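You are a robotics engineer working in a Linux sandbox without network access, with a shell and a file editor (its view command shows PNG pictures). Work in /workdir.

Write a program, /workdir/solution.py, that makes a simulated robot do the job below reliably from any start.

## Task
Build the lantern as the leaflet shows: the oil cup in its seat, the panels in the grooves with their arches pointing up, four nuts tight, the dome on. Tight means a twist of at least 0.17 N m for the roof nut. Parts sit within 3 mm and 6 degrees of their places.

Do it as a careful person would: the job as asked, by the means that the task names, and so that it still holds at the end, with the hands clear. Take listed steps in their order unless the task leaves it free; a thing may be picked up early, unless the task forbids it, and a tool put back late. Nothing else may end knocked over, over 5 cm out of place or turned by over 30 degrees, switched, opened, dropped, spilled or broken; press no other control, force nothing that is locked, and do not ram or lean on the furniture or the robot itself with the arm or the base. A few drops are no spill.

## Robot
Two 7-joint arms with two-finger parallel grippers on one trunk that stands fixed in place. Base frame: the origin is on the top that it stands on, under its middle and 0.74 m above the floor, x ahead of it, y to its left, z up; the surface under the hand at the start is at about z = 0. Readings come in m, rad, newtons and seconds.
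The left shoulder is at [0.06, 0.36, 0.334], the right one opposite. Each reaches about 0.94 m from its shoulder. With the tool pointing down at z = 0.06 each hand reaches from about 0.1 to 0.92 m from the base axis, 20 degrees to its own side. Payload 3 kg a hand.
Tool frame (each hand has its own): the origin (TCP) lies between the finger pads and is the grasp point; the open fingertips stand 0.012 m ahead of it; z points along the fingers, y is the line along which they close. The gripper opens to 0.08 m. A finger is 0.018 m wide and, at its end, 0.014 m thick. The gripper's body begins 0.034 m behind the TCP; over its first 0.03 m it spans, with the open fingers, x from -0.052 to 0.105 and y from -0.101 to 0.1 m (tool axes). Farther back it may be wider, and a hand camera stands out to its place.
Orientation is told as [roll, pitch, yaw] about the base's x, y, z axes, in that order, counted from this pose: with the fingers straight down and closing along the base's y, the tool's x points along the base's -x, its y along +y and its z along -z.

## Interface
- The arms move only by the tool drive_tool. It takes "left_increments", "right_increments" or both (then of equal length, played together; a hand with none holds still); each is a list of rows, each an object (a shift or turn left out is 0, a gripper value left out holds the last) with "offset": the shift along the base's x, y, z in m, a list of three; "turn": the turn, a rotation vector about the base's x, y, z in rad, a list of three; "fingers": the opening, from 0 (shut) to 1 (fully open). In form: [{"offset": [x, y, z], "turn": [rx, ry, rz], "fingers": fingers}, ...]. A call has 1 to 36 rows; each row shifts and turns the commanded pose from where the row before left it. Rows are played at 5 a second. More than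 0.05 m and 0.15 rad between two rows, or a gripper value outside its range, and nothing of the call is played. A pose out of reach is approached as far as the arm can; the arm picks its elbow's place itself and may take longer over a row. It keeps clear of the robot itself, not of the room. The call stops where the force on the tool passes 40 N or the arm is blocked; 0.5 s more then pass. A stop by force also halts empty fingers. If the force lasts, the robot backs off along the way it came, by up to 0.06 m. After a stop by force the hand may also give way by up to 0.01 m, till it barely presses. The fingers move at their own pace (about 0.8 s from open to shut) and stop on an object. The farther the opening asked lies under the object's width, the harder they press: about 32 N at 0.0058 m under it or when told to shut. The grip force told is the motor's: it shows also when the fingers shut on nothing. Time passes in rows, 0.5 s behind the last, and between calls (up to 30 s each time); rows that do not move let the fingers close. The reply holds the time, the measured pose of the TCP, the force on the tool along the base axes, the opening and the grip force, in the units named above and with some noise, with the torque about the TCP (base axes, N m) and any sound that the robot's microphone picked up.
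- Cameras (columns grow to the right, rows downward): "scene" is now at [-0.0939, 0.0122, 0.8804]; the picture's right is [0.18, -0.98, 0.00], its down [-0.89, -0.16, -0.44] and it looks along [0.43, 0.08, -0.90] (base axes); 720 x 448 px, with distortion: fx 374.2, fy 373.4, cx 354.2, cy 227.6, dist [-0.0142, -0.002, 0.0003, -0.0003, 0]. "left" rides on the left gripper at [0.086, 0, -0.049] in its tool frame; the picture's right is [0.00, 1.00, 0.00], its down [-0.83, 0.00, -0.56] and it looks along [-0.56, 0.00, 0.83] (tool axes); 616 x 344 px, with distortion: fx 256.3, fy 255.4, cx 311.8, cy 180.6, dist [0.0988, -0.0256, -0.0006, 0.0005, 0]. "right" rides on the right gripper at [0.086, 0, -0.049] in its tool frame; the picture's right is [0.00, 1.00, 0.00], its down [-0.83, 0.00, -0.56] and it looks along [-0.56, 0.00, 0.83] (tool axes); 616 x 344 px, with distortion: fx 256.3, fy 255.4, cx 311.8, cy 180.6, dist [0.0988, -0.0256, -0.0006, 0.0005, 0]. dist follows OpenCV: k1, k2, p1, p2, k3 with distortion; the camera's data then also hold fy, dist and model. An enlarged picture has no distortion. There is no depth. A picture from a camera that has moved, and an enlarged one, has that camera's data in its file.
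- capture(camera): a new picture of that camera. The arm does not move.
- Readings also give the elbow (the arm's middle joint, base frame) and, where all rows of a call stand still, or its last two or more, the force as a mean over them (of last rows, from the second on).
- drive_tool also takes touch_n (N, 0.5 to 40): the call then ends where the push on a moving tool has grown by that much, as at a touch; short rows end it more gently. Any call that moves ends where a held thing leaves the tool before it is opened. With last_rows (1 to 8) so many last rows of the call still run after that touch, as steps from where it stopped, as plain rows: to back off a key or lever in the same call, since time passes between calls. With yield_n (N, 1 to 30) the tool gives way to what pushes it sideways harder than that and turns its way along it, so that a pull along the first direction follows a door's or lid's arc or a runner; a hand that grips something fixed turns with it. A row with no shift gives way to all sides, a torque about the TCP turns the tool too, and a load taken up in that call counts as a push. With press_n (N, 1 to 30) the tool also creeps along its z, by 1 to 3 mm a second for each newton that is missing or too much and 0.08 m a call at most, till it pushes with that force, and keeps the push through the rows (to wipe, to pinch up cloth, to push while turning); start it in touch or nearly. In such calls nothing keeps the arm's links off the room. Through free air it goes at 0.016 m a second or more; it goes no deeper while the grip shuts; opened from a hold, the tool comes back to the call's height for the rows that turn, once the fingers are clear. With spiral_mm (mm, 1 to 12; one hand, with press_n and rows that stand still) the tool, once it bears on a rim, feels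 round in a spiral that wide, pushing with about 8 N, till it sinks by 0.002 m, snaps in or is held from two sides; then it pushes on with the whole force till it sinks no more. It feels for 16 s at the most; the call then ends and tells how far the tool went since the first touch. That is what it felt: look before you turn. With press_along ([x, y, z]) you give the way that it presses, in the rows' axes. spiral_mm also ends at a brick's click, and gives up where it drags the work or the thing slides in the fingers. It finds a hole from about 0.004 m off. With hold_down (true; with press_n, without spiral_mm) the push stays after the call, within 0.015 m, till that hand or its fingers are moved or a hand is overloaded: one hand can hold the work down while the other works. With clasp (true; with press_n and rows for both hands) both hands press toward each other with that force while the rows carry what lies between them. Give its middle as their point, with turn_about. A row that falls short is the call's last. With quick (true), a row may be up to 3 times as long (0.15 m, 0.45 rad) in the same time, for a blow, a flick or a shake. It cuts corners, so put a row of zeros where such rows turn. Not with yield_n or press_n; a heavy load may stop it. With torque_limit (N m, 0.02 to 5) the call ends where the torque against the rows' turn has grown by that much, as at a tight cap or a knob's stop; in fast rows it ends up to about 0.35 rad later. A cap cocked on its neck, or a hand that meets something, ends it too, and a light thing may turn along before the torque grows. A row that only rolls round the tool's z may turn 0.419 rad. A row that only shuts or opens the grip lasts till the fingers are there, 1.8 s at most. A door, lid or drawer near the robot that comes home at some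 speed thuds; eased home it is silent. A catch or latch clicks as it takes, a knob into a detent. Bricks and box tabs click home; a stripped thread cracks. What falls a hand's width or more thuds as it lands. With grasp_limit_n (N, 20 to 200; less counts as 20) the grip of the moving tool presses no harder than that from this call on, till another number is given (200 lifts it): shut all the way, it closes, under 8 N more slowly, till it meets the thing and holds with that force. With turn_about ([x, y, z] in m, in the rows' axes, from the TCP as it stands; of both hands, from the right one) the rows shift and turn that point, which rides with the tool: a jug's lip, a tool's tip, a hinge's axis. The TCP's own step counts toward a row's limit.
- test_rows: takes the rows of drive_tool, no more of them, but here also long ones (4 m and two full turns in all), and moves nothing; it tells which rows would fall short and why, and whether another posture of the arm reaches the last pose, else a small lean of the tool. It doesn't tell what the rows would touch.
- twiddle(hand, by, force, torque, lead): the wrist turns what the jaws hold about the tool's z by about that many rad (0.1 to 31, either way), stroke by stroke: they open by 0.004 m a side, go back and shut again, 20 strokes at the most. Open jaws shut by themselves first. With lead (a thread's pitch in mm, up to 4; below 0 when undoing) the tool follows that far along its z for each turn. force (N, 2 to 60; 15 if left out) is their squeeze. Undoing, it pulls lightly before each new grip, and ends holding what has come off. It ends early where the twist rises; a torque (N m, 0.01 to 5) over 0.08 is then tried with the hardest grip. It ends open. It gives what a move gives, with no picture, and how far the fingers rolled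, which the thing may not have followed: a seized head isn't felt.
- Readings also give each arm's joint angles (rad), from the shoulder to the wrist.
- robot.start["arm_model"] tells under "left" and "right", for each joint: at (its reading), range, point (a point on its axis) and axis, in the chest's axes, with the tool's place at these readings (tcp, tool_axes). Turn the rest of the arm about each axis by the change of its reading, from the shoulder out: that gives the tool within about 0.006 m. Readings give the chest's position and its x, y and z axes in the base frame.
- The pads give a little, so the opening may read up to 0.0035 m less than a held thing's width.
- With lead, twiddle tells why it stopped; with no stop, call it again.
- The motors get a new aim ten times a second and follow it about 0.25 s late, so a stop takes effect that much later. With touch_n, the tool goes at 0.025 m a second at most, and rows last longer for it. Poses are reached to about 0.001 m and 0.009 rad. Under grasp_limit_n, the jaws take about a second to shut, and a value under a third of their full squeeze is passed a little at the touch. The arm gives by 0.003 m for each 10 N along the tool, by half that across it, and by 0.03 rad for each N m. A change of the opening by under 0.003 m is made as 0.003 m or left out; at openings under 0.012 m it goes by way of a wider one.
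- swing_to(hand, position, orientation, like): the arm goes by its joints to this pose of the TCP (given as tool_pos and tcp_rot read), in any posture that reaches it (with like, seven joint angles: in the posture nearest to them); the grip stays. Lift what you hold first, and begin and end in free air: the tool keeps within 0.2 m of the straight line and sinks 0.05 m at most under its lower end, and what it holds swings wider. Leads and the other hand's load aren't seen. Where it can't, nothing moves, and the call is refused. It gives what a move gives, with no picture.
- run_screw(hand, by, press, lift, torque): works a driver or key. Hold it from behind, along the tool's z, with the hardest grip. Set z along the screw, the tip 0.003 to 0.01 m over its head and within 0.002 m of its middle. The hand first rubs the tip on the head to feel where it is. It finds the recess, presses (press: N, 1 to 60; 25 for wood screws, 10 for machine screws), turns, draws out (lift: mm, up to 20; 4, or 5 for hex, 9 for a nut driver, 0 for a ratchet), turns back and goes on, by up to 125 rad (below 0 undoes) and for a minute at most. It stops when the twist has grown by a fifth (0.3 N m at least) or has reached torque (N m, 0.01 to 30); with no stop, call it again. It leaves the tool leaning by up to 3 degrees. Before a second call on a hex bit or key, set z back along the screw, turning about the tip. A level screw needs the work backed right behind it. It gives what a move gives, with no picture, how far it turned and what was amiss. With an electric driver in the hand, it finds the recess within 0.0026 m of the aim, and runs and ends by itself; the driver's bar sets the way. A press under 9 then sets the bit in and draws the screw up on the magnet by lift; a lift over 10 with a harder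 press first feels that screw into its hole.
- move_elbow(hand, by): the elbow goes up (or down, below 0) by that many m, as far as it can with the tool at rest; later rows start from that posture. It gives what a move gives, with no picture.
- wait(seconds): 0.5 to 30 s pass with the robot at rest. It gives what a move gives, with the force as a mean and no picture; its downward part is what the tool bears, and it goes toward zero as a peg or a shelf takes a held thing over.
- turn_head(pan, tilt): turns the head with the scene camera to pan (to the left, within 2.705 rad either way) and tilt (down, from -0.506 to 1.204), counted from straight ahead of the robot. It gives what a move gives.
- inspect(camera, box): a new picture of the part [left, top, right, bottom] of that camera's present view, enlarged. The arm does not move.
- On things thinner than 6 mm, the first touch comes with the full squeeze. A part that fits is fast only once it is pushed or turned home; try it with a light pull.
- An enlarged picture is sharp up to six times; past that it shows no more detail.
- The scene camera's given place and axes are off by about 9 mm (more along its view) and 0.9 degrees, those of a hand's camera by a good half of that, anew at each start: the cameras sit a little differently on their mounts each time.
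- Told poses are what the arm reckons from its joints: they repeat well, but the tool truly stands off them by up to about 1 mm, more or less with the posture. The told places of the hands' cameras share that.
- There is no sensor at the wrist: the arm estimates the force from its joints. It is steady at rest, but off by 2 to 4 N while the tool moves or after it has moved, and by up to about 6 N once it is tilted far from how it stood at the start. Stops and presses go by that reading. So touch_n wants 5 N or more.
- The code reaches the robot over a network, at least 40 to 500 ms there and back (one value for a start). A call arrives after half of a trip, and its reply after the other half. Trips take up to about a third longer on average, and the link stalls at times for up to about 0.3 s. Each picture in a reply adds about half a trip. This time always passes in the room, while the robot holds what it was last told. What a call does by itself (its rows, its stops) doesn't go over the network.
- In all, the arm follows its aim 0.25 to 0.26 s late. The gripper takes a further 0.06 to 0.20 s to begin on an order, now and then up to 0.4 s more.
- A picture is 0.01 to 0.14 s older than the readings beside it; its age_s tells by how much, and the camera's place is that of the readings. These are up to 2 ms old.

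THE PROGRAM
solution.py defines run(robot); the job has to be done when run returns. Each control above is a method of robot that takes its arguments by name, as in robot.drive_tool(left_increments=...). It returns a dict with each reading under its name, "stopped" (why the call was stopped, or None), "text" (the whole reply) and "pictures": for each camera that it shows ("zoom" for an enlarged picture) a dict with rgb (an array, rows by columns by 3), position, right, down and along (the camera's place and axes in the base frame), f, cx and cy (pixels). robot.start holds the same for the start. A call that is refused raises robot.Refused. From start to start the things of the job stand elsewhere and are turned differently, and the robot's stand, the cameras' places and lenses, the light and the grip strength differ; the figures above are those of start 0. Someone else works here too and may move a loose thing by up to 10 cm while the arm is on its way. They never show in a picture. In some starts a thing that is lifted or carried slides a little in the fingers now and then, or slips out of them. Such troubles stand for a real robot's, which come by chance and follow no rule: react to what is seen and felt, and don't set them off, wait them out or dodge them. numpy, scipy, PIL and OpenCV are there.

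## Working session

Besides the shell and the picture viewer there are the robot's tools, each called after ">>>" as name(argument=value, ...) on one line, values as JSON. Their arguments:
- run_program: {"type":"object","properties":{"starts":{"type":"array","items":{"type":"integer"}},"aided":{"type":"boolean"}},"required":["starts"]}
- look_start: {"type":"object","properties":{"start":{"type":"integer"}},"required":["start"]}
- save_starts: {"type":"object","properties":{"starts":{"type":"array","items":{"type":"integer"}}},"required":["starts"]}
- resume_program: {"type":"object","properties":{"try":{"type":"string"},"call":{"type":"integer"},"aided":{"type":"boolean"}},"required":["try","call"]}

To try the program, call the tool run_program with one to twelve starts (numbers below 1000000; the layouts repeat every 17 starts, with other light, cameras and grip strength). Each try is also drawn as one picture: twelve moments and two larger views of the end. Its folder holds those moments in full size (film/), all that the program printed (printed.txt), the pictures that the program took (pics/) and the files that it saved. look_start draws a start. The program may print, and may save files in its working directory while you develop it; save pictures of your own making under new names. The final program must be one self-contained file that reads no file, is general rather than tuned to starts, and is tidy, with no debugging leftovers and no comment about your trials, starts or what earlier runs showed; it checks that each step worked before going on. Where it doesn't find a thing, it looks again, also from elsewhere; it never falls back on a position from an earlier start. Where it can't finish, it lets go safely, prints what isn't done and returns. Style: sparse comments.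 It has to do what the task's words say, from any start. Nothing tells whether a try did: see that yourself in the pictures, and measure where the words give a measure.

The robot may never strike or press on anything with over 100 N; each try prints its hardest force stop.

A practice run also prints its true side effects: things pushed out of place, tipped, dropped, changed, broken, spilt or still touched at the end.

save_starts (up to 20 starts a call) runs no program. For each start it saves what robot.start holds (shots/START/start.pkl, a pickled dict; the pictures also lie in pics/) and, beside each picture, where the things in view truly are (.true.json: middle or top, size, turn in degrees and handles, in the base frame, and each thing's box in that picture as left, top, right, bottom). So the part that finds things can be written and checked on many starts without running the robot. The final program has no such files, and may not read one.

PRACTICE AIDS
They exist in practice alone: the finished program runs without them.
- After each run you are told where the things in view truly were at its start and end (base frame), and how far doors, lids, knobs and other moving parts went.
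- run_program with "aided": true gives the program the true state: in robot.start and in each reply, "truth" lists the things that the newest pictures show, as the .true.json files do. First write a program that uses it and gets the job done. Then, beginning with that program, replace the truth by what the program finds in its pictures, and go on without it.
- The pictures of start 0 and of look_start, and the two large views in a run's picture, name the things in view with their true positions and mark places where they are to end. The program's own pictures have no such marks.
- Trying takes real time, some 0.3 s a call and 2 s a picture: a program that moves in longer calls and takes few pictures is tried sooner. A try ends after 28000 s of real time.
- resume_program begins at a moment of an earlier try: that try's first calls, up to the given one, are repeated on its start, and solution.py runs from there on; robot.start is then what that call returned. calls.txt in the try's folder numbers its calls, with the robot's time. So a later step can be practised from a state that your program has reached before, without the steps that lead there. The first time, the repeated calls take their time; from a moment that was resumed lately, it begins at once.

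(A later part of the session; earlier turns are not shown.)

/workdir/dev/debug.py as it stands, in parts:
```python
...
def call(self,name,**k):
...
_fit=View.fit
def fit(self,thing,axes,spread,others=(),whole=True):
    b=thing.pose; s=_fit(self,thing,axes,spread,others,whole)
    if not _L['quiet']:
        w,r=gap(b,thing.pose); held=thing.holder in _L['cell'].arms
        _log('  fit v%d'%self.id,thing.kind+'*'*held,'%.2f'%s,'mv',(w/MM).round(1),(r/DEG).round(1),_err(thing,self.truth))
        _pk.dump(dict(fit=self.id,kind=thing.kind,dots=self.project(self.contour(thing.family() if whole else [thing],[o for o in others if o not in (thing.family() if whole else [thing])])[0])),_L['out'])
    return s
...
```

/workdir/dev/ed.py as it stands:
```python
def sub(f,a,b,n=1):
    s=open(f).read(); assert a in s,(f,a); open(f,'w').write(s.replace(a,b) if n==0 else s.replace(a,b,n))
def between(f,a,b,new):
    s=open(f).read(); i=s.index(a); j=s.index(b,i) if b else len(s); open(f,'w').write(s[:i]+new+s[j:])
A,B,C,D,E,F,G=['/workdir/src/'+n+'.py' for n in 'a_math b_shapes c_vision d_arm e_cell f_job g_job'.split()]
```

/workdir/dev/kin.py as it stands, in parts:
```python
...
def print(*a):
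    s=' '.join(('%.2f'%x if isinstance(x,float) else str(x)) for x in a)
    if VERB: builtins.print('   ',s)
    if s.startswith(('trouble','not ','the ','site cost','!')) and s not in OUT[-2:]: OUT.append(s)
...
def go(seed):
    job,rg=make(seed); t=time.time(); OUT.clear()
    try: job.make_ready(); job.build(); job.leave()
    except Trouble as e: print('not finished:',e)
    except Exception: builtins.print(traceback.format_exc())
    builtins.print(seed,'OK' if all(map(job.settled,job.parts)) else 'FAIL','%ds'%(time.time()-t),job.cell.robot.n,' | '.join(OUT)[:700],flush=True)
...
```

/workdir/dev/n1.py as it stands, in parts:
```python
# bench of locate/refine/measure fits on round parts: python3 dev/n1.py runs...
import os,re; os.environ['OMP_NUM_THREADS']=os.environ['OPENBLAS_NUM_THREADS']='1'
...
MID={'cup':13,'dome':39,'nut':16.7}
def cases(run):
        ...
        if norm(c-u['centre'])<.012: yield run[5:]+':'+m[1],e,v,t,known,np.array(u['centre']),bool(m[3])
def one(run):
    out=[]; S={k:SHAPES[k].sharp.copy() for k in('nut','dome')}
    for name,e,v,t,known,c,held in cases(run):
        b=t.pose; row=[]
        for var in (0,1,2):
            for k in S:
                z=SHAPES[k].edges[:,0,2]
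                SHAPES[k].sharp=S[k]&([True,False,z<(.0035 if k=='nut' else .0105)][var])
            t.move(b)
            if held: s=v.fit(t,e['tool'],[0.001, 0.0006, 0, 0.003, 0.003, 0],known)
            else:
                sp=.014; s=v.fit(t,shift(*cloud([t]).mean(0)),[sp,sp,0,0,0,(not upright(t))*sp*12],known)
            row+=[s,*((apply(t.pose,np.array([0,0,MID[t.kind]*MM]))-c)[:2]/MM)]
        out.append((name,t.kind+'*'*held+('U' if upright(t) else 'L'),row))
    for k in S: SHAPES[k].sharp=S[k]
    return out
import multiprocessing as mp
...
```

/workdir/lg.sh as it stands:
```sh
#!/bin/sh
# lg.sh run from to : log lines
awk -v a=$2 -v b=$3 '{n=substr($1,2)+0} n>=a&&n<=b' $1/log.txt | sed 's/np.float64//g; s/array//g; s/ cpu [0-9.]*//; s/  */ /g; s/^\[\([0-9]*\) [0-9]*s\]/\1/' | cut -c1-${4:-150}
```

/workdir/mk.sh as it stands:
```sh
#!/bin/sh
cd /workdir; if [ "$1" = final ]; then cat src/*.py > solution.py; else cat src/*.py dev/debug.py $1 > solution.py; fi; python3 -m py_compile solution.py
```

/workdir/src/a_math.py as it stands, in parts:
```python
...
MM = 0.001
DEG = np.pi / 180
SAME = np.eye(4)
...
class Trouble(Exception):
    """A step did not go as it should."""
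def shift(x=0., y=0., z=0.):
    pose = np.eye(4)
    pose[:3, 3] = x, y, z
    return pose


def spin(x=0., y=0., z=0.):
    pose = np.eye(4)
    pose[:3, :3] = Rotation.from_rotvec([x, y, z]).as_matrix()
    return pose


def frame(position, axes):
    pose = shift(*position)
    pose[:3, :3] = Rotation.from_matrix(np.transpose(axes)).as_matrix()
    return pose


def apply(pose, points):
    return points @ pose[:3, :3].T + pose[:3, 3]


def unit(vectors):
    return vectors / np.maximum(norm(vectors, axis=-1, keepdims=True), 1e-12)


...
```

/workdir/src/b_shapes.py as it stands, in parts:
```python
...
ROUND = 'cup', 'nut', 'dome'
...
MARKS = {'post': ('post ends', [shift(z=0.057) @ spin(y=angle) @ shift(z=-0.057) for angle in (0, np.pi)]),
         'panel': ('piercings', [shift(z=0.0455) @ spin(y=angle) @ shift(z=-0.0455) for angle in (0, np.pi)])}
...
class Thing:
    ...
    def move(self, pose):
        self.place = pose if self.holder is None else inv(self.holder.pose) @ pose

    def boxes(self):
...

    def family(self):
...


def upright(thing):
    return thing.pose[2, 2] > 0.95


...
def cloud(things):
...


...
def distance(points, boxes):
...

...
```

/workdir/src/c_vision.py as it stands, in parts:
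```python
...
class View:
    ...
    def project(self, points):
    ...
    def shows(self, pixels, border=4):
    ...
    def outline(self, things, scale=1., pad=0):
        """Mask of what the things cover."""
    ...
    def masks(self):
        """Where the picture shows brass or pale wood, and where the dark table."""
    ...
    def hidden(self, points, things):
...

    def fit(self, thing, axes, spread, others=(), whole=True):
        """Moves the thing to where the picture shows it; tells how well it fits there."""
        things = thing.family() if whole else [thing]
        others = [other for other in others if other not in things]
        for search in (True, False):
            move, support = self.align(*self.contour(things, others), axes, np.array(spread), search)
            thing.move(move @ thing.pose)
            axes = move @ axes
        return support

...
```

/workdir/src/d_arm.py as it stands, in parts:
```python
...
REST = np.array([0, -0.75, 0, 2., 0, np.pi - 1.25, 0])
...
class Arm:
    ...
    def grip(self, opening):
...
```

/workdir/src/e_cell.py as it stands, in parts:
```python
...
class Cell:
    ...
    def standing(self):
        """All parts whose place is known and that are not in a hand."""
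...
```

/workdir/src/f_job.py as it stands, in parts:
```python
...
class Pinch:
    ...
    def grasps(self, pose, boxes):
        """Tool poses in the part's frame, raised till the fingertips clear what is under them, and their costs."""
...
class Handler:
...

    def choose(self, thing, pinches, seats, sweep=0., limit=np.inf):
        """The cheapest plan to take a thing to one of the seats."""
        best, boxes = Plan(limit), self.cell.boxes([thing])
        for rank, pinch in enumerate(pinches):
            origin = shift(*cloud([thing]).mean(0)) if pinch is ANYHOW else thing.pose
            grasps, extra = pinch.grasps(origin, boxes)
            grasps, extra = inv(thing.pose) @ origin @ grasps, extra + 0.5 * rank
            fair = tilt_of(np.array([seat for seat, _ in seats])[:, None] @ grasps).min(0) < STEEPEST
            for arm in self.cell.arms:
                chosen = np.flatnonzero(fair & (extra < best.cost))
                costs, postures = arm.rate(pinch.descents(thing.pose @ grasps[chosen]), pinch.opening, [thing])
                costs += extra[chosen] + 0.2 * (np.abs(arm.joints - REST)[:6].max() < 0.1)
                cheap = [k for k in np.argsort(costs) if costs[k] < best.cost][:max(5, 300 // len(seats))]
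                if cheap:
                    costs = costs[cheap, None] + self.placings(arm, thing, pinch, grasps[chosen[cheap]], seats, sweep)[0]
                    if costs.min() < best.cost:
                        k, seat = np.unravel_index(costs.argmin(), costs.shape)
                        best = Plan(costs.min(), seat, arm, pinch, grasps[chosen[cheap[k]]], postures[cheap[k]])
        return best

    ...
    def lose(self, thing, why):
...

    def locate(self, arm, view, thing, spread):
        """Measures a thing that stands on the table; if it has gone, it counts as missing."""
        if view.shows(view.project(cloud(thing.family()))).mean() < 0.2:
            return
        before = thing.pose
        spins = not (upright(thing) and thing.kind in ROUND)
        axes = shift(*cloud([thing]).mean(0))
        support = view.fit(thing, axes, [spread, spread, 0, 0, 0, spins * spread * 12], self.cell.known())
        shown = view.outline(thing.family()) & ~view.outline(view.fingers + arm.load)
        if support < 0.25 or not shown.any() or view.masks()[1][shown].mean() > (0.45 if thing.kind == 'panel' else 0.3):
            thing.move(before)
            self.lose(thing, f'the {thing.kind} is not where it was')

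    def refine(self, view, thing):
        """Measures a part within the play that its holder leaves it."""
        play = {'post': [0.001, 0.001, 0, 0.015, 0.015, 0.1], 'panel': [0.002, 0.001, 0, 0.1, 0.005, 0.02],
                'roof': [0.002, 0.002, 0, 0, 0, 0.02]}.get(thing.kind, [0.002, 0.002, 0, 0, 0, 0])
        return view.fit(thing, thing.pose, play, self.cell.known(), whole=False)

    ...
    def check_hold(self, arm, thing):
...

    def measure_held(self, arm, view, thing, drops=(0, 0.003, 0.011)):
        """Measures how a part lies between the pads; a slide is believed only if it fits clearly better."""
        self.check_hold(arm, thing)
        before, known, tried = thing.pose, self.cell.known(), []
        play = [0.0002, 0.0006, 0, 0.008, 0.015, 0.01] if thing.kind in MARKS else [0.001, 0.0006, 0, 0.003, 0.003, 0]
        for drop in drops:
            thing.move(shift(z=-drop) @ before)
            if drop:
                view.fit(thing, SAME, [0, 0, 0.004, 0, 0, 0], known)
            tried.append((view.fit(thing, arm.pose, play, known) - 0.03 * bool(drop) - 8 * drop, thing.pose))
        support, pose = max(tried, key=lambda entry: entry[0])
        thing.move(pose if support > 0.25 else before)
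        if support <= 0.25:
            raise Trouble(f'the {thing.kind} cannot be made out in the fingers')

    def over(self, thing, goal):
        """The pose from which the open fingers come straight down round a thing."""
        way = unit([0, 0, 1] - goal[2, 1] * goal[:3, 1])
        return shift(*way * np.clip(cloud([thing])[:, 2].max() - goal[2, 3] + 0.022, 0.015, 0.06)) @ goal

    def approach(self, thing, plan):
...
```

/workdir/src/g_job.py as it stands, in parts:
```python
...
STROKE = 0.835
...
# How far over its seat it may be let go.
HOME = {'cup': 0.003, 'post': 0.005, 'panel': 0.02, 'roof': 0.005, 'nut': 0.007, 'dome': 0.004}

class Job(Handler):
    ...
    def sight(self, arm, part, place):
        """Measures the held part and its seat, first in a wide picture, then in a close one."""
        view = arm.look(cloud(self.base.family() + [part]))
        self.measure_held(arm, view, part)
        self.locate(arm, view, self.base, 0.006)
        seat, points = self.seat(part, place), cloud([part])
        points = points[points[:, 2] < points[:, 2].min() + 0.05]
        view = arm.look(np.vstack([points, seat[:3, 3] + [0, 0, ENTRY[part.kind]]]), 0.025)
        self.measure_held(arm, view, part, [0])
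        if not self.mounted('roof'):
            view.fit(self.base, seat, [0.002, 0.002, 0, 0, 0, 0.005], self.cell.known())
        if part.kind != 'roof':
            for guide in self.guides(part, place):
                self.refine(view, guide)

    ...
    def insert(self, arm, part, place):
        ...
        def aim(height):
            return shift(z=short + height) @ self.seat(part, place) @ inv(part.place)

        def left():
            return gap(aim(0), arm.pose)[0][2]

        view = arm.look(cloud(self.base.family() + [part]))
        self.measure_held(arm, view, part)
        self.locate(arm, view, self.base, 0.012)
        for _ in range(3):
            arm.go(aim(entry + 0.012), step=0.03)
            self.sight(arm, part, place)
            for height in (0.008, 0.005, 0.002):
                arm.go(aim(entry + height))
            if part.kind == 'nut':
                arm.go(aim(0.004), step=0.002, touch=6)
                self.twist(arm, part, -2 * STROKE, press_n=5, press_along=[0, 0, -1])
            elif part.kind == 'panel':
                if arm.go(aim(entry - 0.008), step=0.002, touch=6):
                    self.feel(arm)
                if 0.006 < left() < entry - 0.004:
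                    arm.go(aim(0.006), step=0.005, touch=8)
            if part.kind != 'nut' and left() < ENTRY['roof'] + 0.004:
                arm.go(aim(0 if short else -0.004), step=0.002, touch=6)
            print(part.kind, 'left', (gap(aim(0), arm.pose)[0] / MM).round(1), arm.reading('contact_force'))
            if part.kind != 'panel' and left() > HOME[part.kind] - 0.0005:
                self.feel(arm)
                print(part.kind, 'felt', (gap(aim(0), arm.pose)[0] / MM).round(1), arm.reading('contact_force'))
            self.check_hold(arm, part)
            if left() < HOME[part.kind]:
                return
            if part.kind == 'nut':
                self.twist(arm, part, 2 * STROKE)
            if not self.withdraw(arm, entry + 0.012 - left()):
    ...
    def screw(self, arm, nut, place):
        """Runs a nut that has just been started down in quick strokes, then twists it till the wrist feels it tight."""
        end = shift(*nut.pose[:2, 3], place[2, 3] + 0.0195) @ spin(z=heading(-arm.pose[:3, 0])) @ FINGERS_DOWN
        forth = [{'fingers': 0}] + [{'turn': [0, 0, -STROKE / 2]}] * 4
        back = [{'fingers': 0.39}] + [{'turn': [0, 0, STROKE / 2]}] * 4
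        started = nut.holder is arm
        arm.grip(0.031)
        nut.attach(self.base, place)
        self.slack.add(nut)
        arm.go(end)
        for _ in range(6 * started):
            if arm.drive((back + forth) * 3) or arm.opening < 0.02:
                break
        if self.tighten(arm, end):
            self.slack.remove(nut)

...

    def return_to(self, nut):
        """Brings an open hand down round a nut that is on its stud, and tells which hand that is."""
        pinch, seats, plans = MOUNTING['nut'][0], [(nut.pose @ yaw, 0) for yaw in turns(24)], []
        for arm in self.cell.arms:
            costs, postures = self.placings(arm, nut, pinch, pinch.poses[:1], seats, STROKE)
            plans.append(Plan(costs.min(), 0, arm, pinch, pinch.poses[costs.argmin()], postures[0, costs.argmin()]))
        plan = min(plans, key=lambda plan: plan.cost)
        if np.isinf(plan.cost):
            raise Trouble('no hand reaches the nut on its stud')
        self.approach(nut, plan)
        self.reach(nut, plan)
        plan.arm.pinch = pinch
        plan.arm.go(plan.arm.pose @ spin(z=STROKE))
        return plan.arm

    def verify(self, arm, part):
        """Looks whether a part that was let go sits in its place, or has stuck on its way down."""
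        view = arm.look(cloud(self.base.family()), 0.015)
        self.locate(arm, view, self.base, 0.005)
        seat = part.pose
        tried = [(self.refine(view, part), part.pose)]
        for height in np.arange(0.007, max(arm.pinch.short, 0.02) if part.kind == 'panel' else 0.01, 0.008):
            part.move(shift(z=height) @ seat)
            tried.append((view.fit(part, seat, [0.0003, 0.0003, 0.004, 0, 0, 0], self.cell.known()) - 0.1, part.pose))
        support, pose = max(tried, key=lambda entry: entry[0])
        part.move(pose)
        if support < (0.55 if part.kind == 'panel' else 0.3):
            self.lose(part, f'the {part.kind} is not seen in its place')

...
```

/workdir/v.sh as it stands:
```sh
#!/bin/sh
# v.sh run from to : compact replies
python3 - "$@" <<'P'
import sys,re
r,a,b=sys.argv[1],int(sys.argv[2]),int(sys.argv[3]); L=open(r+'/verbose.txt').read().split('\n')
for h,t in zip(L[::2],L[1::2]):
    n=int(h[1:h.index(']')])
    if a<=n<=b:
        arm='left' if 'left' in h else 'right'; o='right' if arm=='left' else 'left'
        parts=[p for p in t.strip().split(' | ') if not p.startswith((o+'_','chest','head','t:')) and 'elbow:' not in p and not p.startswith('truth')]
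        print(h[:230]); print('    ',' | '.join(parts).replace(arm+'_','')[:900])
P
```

View /workdir/v/a.png

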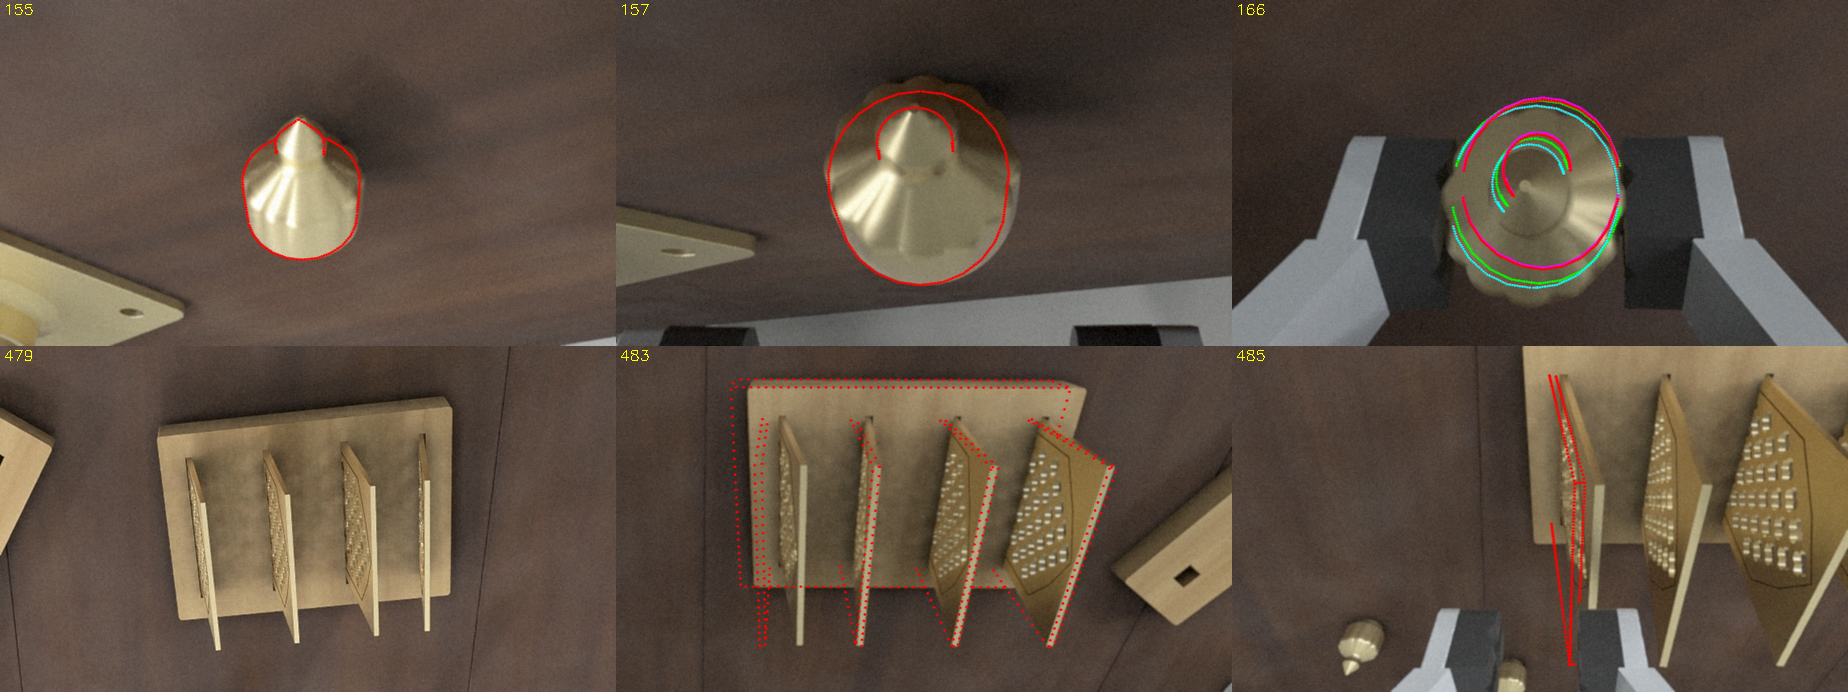

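```bash
cd /workdir; cp -r src src_old5; cat > /tmp/e.py <<'E'
exec(open('/workdir/dev/ed.py').read())
between(C,'    def fit(self, thing','        for search in (True','''    def fit(self, thing, axes, spread, others=()):
        """Moves the thing to where the picture shows it; tells how well it fits there."""
        things = [member for member in thing.family() if member is thing or thing.kind != 'panel rack']
        others = [other for other in {*others, *thing.family()} if other not in things]
''')
sub(F,", self.cell.known(), whole=False)",", self.cell.known())")
between(F,'    def locate(self','    def refine(','''    def locate(self, arm, view, thing, spread):
        """Measures a thing on the table, as far as the view shows it; if it has gone, it counts as missing."""
        points, before = cloud(thing.family()), thing.pose
        others = [other for other in self.cell.standing() if other not in thing.family()]
        if np.mean(view.shows(view.project(points)) & ~view.hidden(points, others)) < 0.2:
            return
        spins, rise = not (upright(thing) and thing.kind in ROUND), 0.002 * (not upright(thing))
        support = view.fit(thing, shift(*cloud([thing]).mean(0)), [spread, spread, rise, 0, 0, spins * spread * 12],
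                           self.cell.known())
        thing.move(shift(z=before[2, 3] - thing.pose[2, 3]) @ thing.pose)
        shown = view.outline(thing.family()) & ~view.outline(view.fingers + arm.load)
        if support < 0.25 or not shown.any() or view.masks()[1][shown].mean() > (0.45 if thing.kind == 'panel' else 0.3):
            thing.move(before)
            self.lose(thing, f'the {thing.kind} is not where it was')

''')
between(F,'    def measure_held(','    def over(','''    def measure_held(self, arm, view, thing, drops=(0, 0.003, 0.011)):
        """Measures how a part lies between the pads; a slide is believed only if it fits clearly better."""
        self.check_hold(arm, thing)
        before, known, tried = thing.pose, self.cell.known(), []
        level = frame(arm.pose[:3, 3], [np.cross(arm.pose[:3, 1], [0, 0, 1]), arm.pose[:3, 1], [0, 0, 1]])
        for drop in drops:
            thing.move(shift(z=-drop) @ before)
            if thing.kind in ROUND:
                support = view.fit(thing, level, [0.0003, 0.0006, 0.004, 0, 0, 0], known)
            else:
                if drop:
                    view.fit(thing, SAME, [0, 0, 0.004, 0, 0, 0], known)
                support = view.fit(thing, arm.pose, HELD_PLAY[thing.kind], known)
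            tried.append((support - 0.03 * bool(drop) - 8 * drop, thing.pose))
        support, pose = max(tried, key=lambda entry: entry[0])
        thing.move(pose if support > 0.25 else before)
        if support <= 0.25:
            raise Trouble(f'the {thing.kind} cannot be made out in the fingers')

''')
sub(F,"support = view.fit(thing, arm.pose, HELD_PLAY[thing.kind], known)","support = view.fit(thing, arm.pose, play, known)")
sub(F,"        level = frame(arm.pose","        play = [0.0002, 0.0006, 0, 0.008, 0.015, 0.01] if thing.kind in MARKS else [0.001, 0.0006, 0, 0.003, 0.003, 0]\n        level = frame(arm.pose")
sub(F,'''    def choose(self''','''    def blind(self, arm, thing, tools):
        """Whether something stands between the camera and a thing when the hand is just over these poses."""
        eyes = (shift(z=0.03) @ tools @ arm.eye)[:, :3, 3]
        sight = np.linspace(eyes, cloud([thing]).mean(0), 30)[:-5]
        return distance(sight, self.cell.boxes((thing.holder or thing).family())).min(0) < 0.003

    def choose(self''')
sub(F,'''                costs += extra[chosen] + 0.2 * (np.abs(arm.joints - REST)[:6].max() < 0.1)
''','''                costs += extra[chosen] + 0.2 * (np.abs(arm.joints - REST)[:6].max() < 0.1)
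                costs += 1.5 * self.blind(arm, thing, thing.pose @ grasps[chosen])
''')
sub(G,"'nut': 0.007, 'dome': 0.004}","'nut': 0.0076, 'dome': 0.004}")
sub(G,"if part.kind != 'panel' and left() > HOME[part.kind] - 0.0005:","if part.kind not in ('panel', 'nut') and left() > HOME[part.kind] - 0.0005:")
sub(G,"self.locate(arm, view, self.base, 0.005)","self.locate(arm, view, self.base, 0.012)")
between(G,'        if self.tighten(arm, end):','    def return_to','''        # A weak grip slips before the higher twist is reached.
        if self.tighten(arm, end, 0.19, 24) and (self.tighten(arm, end, 0.27, 3) or self.tighten(arm, end, 0.19, 2)):
            self.slack.remove(nut)

    def tighten(self, arm, end, torque, rounds):
        for _ in range(rounds):
            arm.grip(0.031)
            arm.go(end @ spin(z=-2 * STROKE))
            stopped = self.cell.call('twiddle', hand=arm.name, by=2 * STROKE, lead=1, torque=torque, force=40)['stopped']
            print('twiddle', stopped)
            if stopped and ('twist' in stopped or 'nothing' in stopped):
                return 'twist' in stopped
        return False

''')
sub('/workdir/dev/debug.py',"def fit(self,thing,axes,spread,others=(),whole=True):\n    b=thing.pose; s=_fit(self,thing,axes,spread,others,whole)","def fit(self,thing,axes,spread,others=()):\n    b=thing.pose; s=_fit(self,thing,axes,spread,others); whole=thing.kind!='panel rack'")
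E
python3 /tmp/e.py; ./mk.sh; grep -rn "twiddle" runs/038_start53/log.txt | head -30; grep -n "whole" src/*.py dev/kin.py
```

```text
28:[490 848s] STOP twiddle the twist at the wrist rose to the torque asked for
30:[494 864s] STOP twiddle the twist at the wrist rose to the torque asked for
32:[498 878s] STOP twiddle the twist at the wrist rose to the torque asked for
34:[502 892s] STOP twiddle the twist at the wrist rose to the torque asked for
36:[506 906s] STOP twiddle the twist at the wrist rose to the torque asked for
38:[510 920s] STOP twiddle the twist at the wrist rose to the torque asked for
40:[514 934s] STOP twiddle the twist at the wrist rose to the torque asked for
42:[518 948s] STOP twiddle the twist at the wrist rose to the torque asked for
44:[522 966s] STOP twiddle the twist at the wrist rose to the torque asked for
46:[526 982s] STOP twiddle the twist at the wrist rose to the torque asked for
48:[530 997s] STOP twiddle the twist at the wrist rose to the torque asked for
src/c_vision.py:236:                    mask, whole = self.outline(thing.family()), self.shows(self.project(cloud(thing.family())), -15).all()
src/c_vision.py:237:                    if whole and evidence[mask].sum() > 0.4 * mask.sum():
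src/d_arm.py:135:        """A picture enlarged round the points, or of the whole view."""
```

```bash
cd /workdir; python3 - <<'E'
s=open('dev/n1.py').read()
s=s[:s.index('def one(run)')]+'''def one(run):
    out=[]
    for name,e,v,t,known,c,held in cases(run):
        if held or upright(t): continue
        b=t.pose; row=[]
        for rise in (0,.001,.002):
            t.move(b); sp=.008; s=v.fit(t,shift(*cloud([t]).mean(0)),[sp,sp,rise,0,0,sp*12],known)
            row+=[s,norm((apply(t.pose,np.array([0,0,MID[t.kind]*MM]))-c)[:2]/MM)]
        w=unit(c-v.pose[:3,3]); out.append((name,np.arcsin(-w[2])/DEG,row))
    return out
import multiprocessing as mp
with mp.Pool(2) as p: R=sum(p.map(one,sys.argv[1:],1),[])
A=np.array([r[2] for r in R]); el=np.array([r[1] for r in R])
for lo,hi in((0,35),(35,50),(50,90)):
    m=(el>lo)&(el<=hi); print(lo,hi,m.sum(),A[m].mean(0),np.percentile(A[m],90,0)[1::2],A[m].max(0)[1::2])
'''
open('dev/n3.py','w').write(s)
E
time python3 dev/n3.py runs/031_* runs/032_* runs/033_* runs/034_* runs/037_*; python3 dev/kin.py 0:4 | tail -8
```

```text
0 35 66 [0.52 2.21 0.64 1.44 0.64 1.44] [3.59 2.15 2.18] [8.3  3.76 2.59]
35 50 86 [0.66 1.7  0.69 1.77 0.69 1.67] [2.8  2.58 2.51] [11.05 10.7   3.69]
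50 90 186 [0.58 1.21 0.62 1.36 0.62 1.38] [2.2  2.52 2.59] [4.1  4.08 4.03]
0 OK 50s 440 !moved nut [0.26 0.01] | !anyhow | !moved nut [ 0.48 -0.21]
2 OK 46s 451 !anyhow | !moved nut [ 0.26 -0.43] | !moved nut [ 0.45 -0.16] | !moved nut [ 0.51 -0.09]
1 OK 108s 455 !drag [-4. -6.] | !moved nut [0.1 0.1] | !dear post 5.91
3 OK 39s 422 !moved nut [ 0.48 -0.41]
real	0m36.619s
user	1m5.530s
sys	0m1.613s
```

```bash
cd /workdir; ./lg.sh runs/037_start52 405 425 | cut -c1-170; ./v.sh runs/037_start52 413 419 | cut -c1-520; grep -h "STOP" runs/03[1-7]*/log.txt | sed 's/^\[[^]]*\] //; s/row [0-9]*/row/; s/(left hand)//; s/(right hand)//' | cut -c1-110 | sort | uniq -c | sort -rn | head -20
```

```text
408 fit v408 base 0.72 mv [-0.3 -0. -0. ] [ 0. 0. -0.1] err [-1. 1.1 0. ] 0.6 tilt 0.0/0
408 fit v408 panel 0.92 mv [0.1 0.1 0. ] [ 0.4 -0.3 -0. ] err [-1.1 1.2 -0.5] 0.4 tilt 0.5/0
408 fit v408 panel 0.88 mv [-0.5 -0.5 -5.6] [ 0. 0. -0.] err [-1.4 0.9 0.9] 0.5 tilt 0.0/0
408 fit v408 panel 0.44 mv [0.4 0.5 3.6] [ 0. 0. -0.] err [-0.5 1.9 18.1] 0.5 tilt 0.0/0
408 choose ('roof', 0.42, 'left', ([ 0.48, 0.25, 0.21, 2.46, -0.12, 0.44, 0.78]), 'pinch 0 tilt 0')
408 approach roof 
411 fit v411 roof 0.74 mv [-1.8 -0.7 -0. ] [0. 0. 0.] err [-0.2 0.9 0. ] 0.5 tilt 0.0/0
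413 fit v413 roof 0.75 mv [ 0.2 -0.2 0. ] [ 0. 0. -0.] err [0. 0.7 0. ] 0.4 tilt 0.0/0
413 take roof 
416 STOP drive_tool stopped in row 1 (left hand): the force on the tool passed its limit at 40 N (the readings are from after the stop); the commanded
421 insert left roof 
422 fit v422 roof* 0.75 mv [-1. 0.6 -0. ] [-0.1 -0. -0. ] err [-1.7 1.1 0. ] -0.1 tilt 0.2/0
422 fit v422 roof* 0.47 mv [0. 0. 0.7] [-0. 0. 0.] err [-0.8 0.5 -2.3] -0.1 tilt 0.2/0
422 fit v422 roof* 0.48 mv [-0.1 -0.1 -0. ] [-0.1 -0. -0. ] err [-0.9 0.4 -2.3] -0.1 tilt 0.2/0
422 fit v422 roof* 0.21 mv [ 0. 0. -4.3] [-0. 0. 0.] err [ -0.8 0.5 -15.3] -0.1 tilt 0.2/0
422 fit v422 roof* 0.21 mv [-0.5 0.8 0. ] [-0. -0. -0.] err [ -1.3 1.2 -15.3] -0.1 tilt 0.2/0
422 fit v422 base 0.73 mv [-0.2 0.3 0. ] [0. 0. 0.] err [-1.1 1.4 0. ] 0.7 tilt 0.0/0
424 fit v424 roof* 0.70 mv [-0. 0.1 -0. ] [-0. -0. -0.] err [-0.6 0.6 -0.1] 0.4 tilt 0.1/0
424 fit v424 roof* 0.71 mv [ 0. -0. 2.8] [-0. -0. -0.] err [-0.6 0.5 -0.3] 0.4 tilt 0.1/0
424 fit v424 roof* 0.72 mv [0.1 0.1 0. ] [-0. 0. -0.] err [-0.5 0.6 -0.3] 0.4 tilt 0.1/0
424 fit v424 roof* 0.24 mv [ 0. -0. -4.4] [-0. -0. -0.] err [ -0.6 0.5 -15.5] 0.4 tilt 0.1/0
424 fit v424 roof* 0.23 mv [ 0.7 -0. 0. ] [ 0. -0. 0.] err [ 0.2 0.4 -15.5] 0.4 tilt 0.1/0
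424 fit v424 base 0.76 mv [0. 0. 0.] [ 0. 0. -0.] err [-1.1 1.4 0. ] 0.6 tilt 0.0/0
425 fit v425 roof* 0.69 mv [-0.2 0.1 0. ] [-0. 0. 0.] err [-0.8 0.7 -0.1] 0.4 tilt 0.1/0
425 fit v425 base 0.74 mv [-0. 0. 0.] [ 0. 0. -0.] err [-1.1 1.5 0. ] 0.6 tilt 0.0/0
[414] drive_tool {'left_increments': '1 rows sum [ 0.01 -0.38 -5.86] [-0.   -0.11  0.08] []'} 
     tool_pos: [0.424, 0.0478, 0.0343] | tcp_rot: [-0.001, 0.002, -0.011] | contact_force: [-2.2, -0.8, 0.9] | wrist_torque: [0.05, -0.16, -0.05] | opening: 0.0741 | grasp_force: 0.1 | joint angles: [0.539, 0.433, 0.136, 2.429, -0.195, 0.286, 0.84] | left joints allow a turn about the tool's z of: [5.061, -2.094]
[415] drive_tool {'left_increments': '4 rows sum [  0.01  -0.08 -14.8 ] [ 0.06 -0.12  0.08] []', 'touch_n': 7} 
     tool_pos: [0.4242, 0.0481, 0.0194] | tcp_rot: [-0.001, 0.002, -0.011] | contact_force: [-1.5, -0.1, 2.6] | wrist_torque: [-0.06, -0.3, 0.01] | opening: 0.0741 | grasp_force: 0.1 | joint angles: [0.553, 0.476, 0.119, 2.417, -0.209, 0.257, 0.85] | left joints allow a turn about the tool's z of: [5.236, -2.094]
[416] drive_tool {'left_increments': '1 rows sum [0 0 0] [0. 0. 0.] [0.0]'} 
     tool_pos: [0.4238, 0.0485, 0.0199] | tcp_rot: [0.002, 0.002, -0.011] | contact_force: [-3.2, 0.0, 4.8] | mean force: [-1.85, 0.28, 4.25] | wrist_torque: [-0.7, -0.25, -0.25] | opening: 0.0537 | grasp_force: 40.4 | joint angles: [0.557, 0.475, 0.117, 2.419, -0.209, 0.258, 0.853] | left joints allow a turn about the tool's z of: [5.061, -2.094] | stops so far: 1, the hardest at 40 N | stopped in row 1 (left hand): the force on the tool passed its limit at 40 N (the readings are from after the stop); the commande
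[417] drive_tool {'left_increments': '2 rows sum [0. 0. 4.] [0. 0. 0.] []'} 
     tool_pos: [0.4235, 0.0479, 0.0226] | tcp_rot: [0.002, 0.002, -0.011] | contact_force: [-2.1, 0.1, -3.6] | wrist_torque: [-0.19, -0.17, -0.15] | opening: 0.0537 | grasp_force: 40.2 | joint angles: [0.555, 0.466, 0.119, 2.421, -0.208, 0.265, 0.852] | left joints allow a turn about the tool's z of: [5.061, -2.094] | stops so far: 1, the hardest at 40 N
[418] drive_tool {'left_increments': '4 rows sum [ 0.  0. 16.] [0. 0. 0.] []'} 
     tool_pos: [0.4239, 0.0484, 0.0392] | tcp_rot: [0.002, 0.002, -0.011] | contact_force: [-2.1, -0.7, -3.1] | wrist_torque: [-0.21, -0.18, -0.24] | opening: 0.0537 | grasp_force: 39.7 | joint angles: [0.539, 0.417, 0.138, 2.435, -0.192, 0.3, 0.838] | left joints allow a turn about the tool's z of: [5.061, -2.094] | stops so far: 1, the hardest at 40 N
[419] drive_tool {'left_increments': '2 rows sum [ 0.  0. 60.] [0. 0. 0.] []'} 
     tool_pos: [0.4232, 0.0486, 0.1] | tcp_rot: [0.002, 0.002, -0.011] | contact_force: [-1.5, -0.1, -4.7] | wrist_torque: [0.0, -0.21, -0.06] | opening: 0.0537 | grasp_force: 39.4 | joint angles: [0.492, 0.244, 0.201, 2.468, -0.115, 0.436, 0.782] | left joints allow a turn about the tool's z of: [5.061, -1.396] | stops so far: 1, the hardest at 40 N
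     51 STOP twiddle the twist at the wrist rose to the torque asked for
     31 STOP twiddle the jaws are shut, and hold nothing
     19 STOP drive_tool stopped in row : the held thing left the tool; the commanded pose is now the measured one
     11 STOP drive_tool stopped in row : it sank and bears again, or is held from two sides; the commanded pose is now
      7 STOP swing_to stopped : the held thing left the tool; the commanded pose is now the measured one
      2 STOP swing_to stopped : the force on the tool passed its limit at 40 N (the readings are from after the stop);
      1 STOP swing_to stopped : the force on the tool passed its limit at 54 N (the readings are from after the stop);
      1 STOP swing_to stopped : the force on the tool passed its limit at 49 N (the readings are from after the stop);
      1 STOP drive_tool stopped in row : the force on the tool passed its limit at 40 N (the readings are from after t
```

```bash
cd /workdir; grep "swing_to stopped.*passed" runs/03[1-7]*/log.txt | cut -c1-140; grep -c "hold nothing" runs/03[1-7]*/log.txt | grep -v ":0"; for r in $(grep -l "swing_to stopped.*passed" runs/03[1-7]*/log.txt); do n=$(grep -m1 "swing_to stopped.*passed" $r | sed 's/^\[\([0-9]*\).*/\1/'); echo $r; ./lg.sh $(dirname $r) $((n-14)) $((n+1)) | grep -v "fit v" | cut -c1-150; done
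```

```text
runs/032_start3/log.txt:[836 1714s] STOP swing_to stopped (left hand): the force on the tool passed its limit at 40 N (the readings are from
runs/032_start3/log.txt:[838 1719s] STOP swing_to stopped (left hand): the force on the tool passed its limit at 40 N (the readings are from
runs/032_start3/log.txt:[840 1724s] STOP swing_to stopped (left hand): the force on the tool passed its limit at 49 N (the readings are from
runs/032_start3/log.txt:[842 1728s] STOP swing_to stopped (left hand): the force on the tool passed its limit at 54 N (the readings are from
runs/032_start3/log.txt:60
runs/037_start53/log.txt:2
runs/032_start3/log.txt
834 candidates (([ 0.34, -0.08, 0.01]), [830, 832, 834])
834 merit 0.66 [ 346. -116. 15.] tilt 156 err [ -4. 17.1 -111.4] 0.0 tilt 155.5/0
834 merit 0.66 [ 346. -116. 15.] tilt 155 err [ -4.1 16.9 -111.2] 0.0 tilt 155.2/0
834 merit 0.67 [ 345. -114. 16.] tilt 158 err [ -4.6 19.4 -110.2] 0.0 tilt 158.1/0
834 merit 0.65 [ 344. -114. 15.] tilt 156 err [ -6.2 19.3 -110.9] 0.0 tilt 155.6/0
834 merit 0.69 [ 345. -113. 16.] tilt 161 err [ -5.1 20.1 -109.9] 0.0 tilt 161.3/0
834 merit 0.67 [ 344. -108. 25.] tilt 72 err [ -6.2 24.6 -101.2] 0.0 tilt 71.7/0
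834 merit 0.65 [ 343. -109. 23.] tilt 72 err [ -6.5 24.1 -102.7] 0.0 tilt 71.7/0
834 merit 0.65 [ 345. -114. 15.] tilt 160 err [ -4.5 18.6 -110.7] 0.0 tilt 160.1/0
834 choose ('nut', inf)
834 make_room nut
834 stand_up nut 
834 choose ('nut', 5.3)
834 lay_down nut 
834 choose ('nut', 4.0, 'left', ([ 0.54, 0.65, 0.6 , 1.88, -0.59, 1.17, -3.28]), 'pinch 1 tilt 23')
834 approach nut 
836 STOP swing_to stopped (left hand): the force on the tool passed its limit at 40 N (the readings are from after the stop); the commanded pose is no
836 ## trouble: stopped (left hand): the force on the tool passed its limit at 40 N (the readings are from after the stop); the commanded pose is now 
836 recover nut
837 choose ('nut', inf)
837 make_room nut
837 stand_up nut 
837 choose ('nut', 5.3)
837 lay_down nut 
837 choose ('nut', 4.0, 'left', ([ 0.53, 0.66, 0.62, 1.88, -0.61, 1.17, -3.28]), 'pinch 1 tilt 23')
837 approach nut 
```

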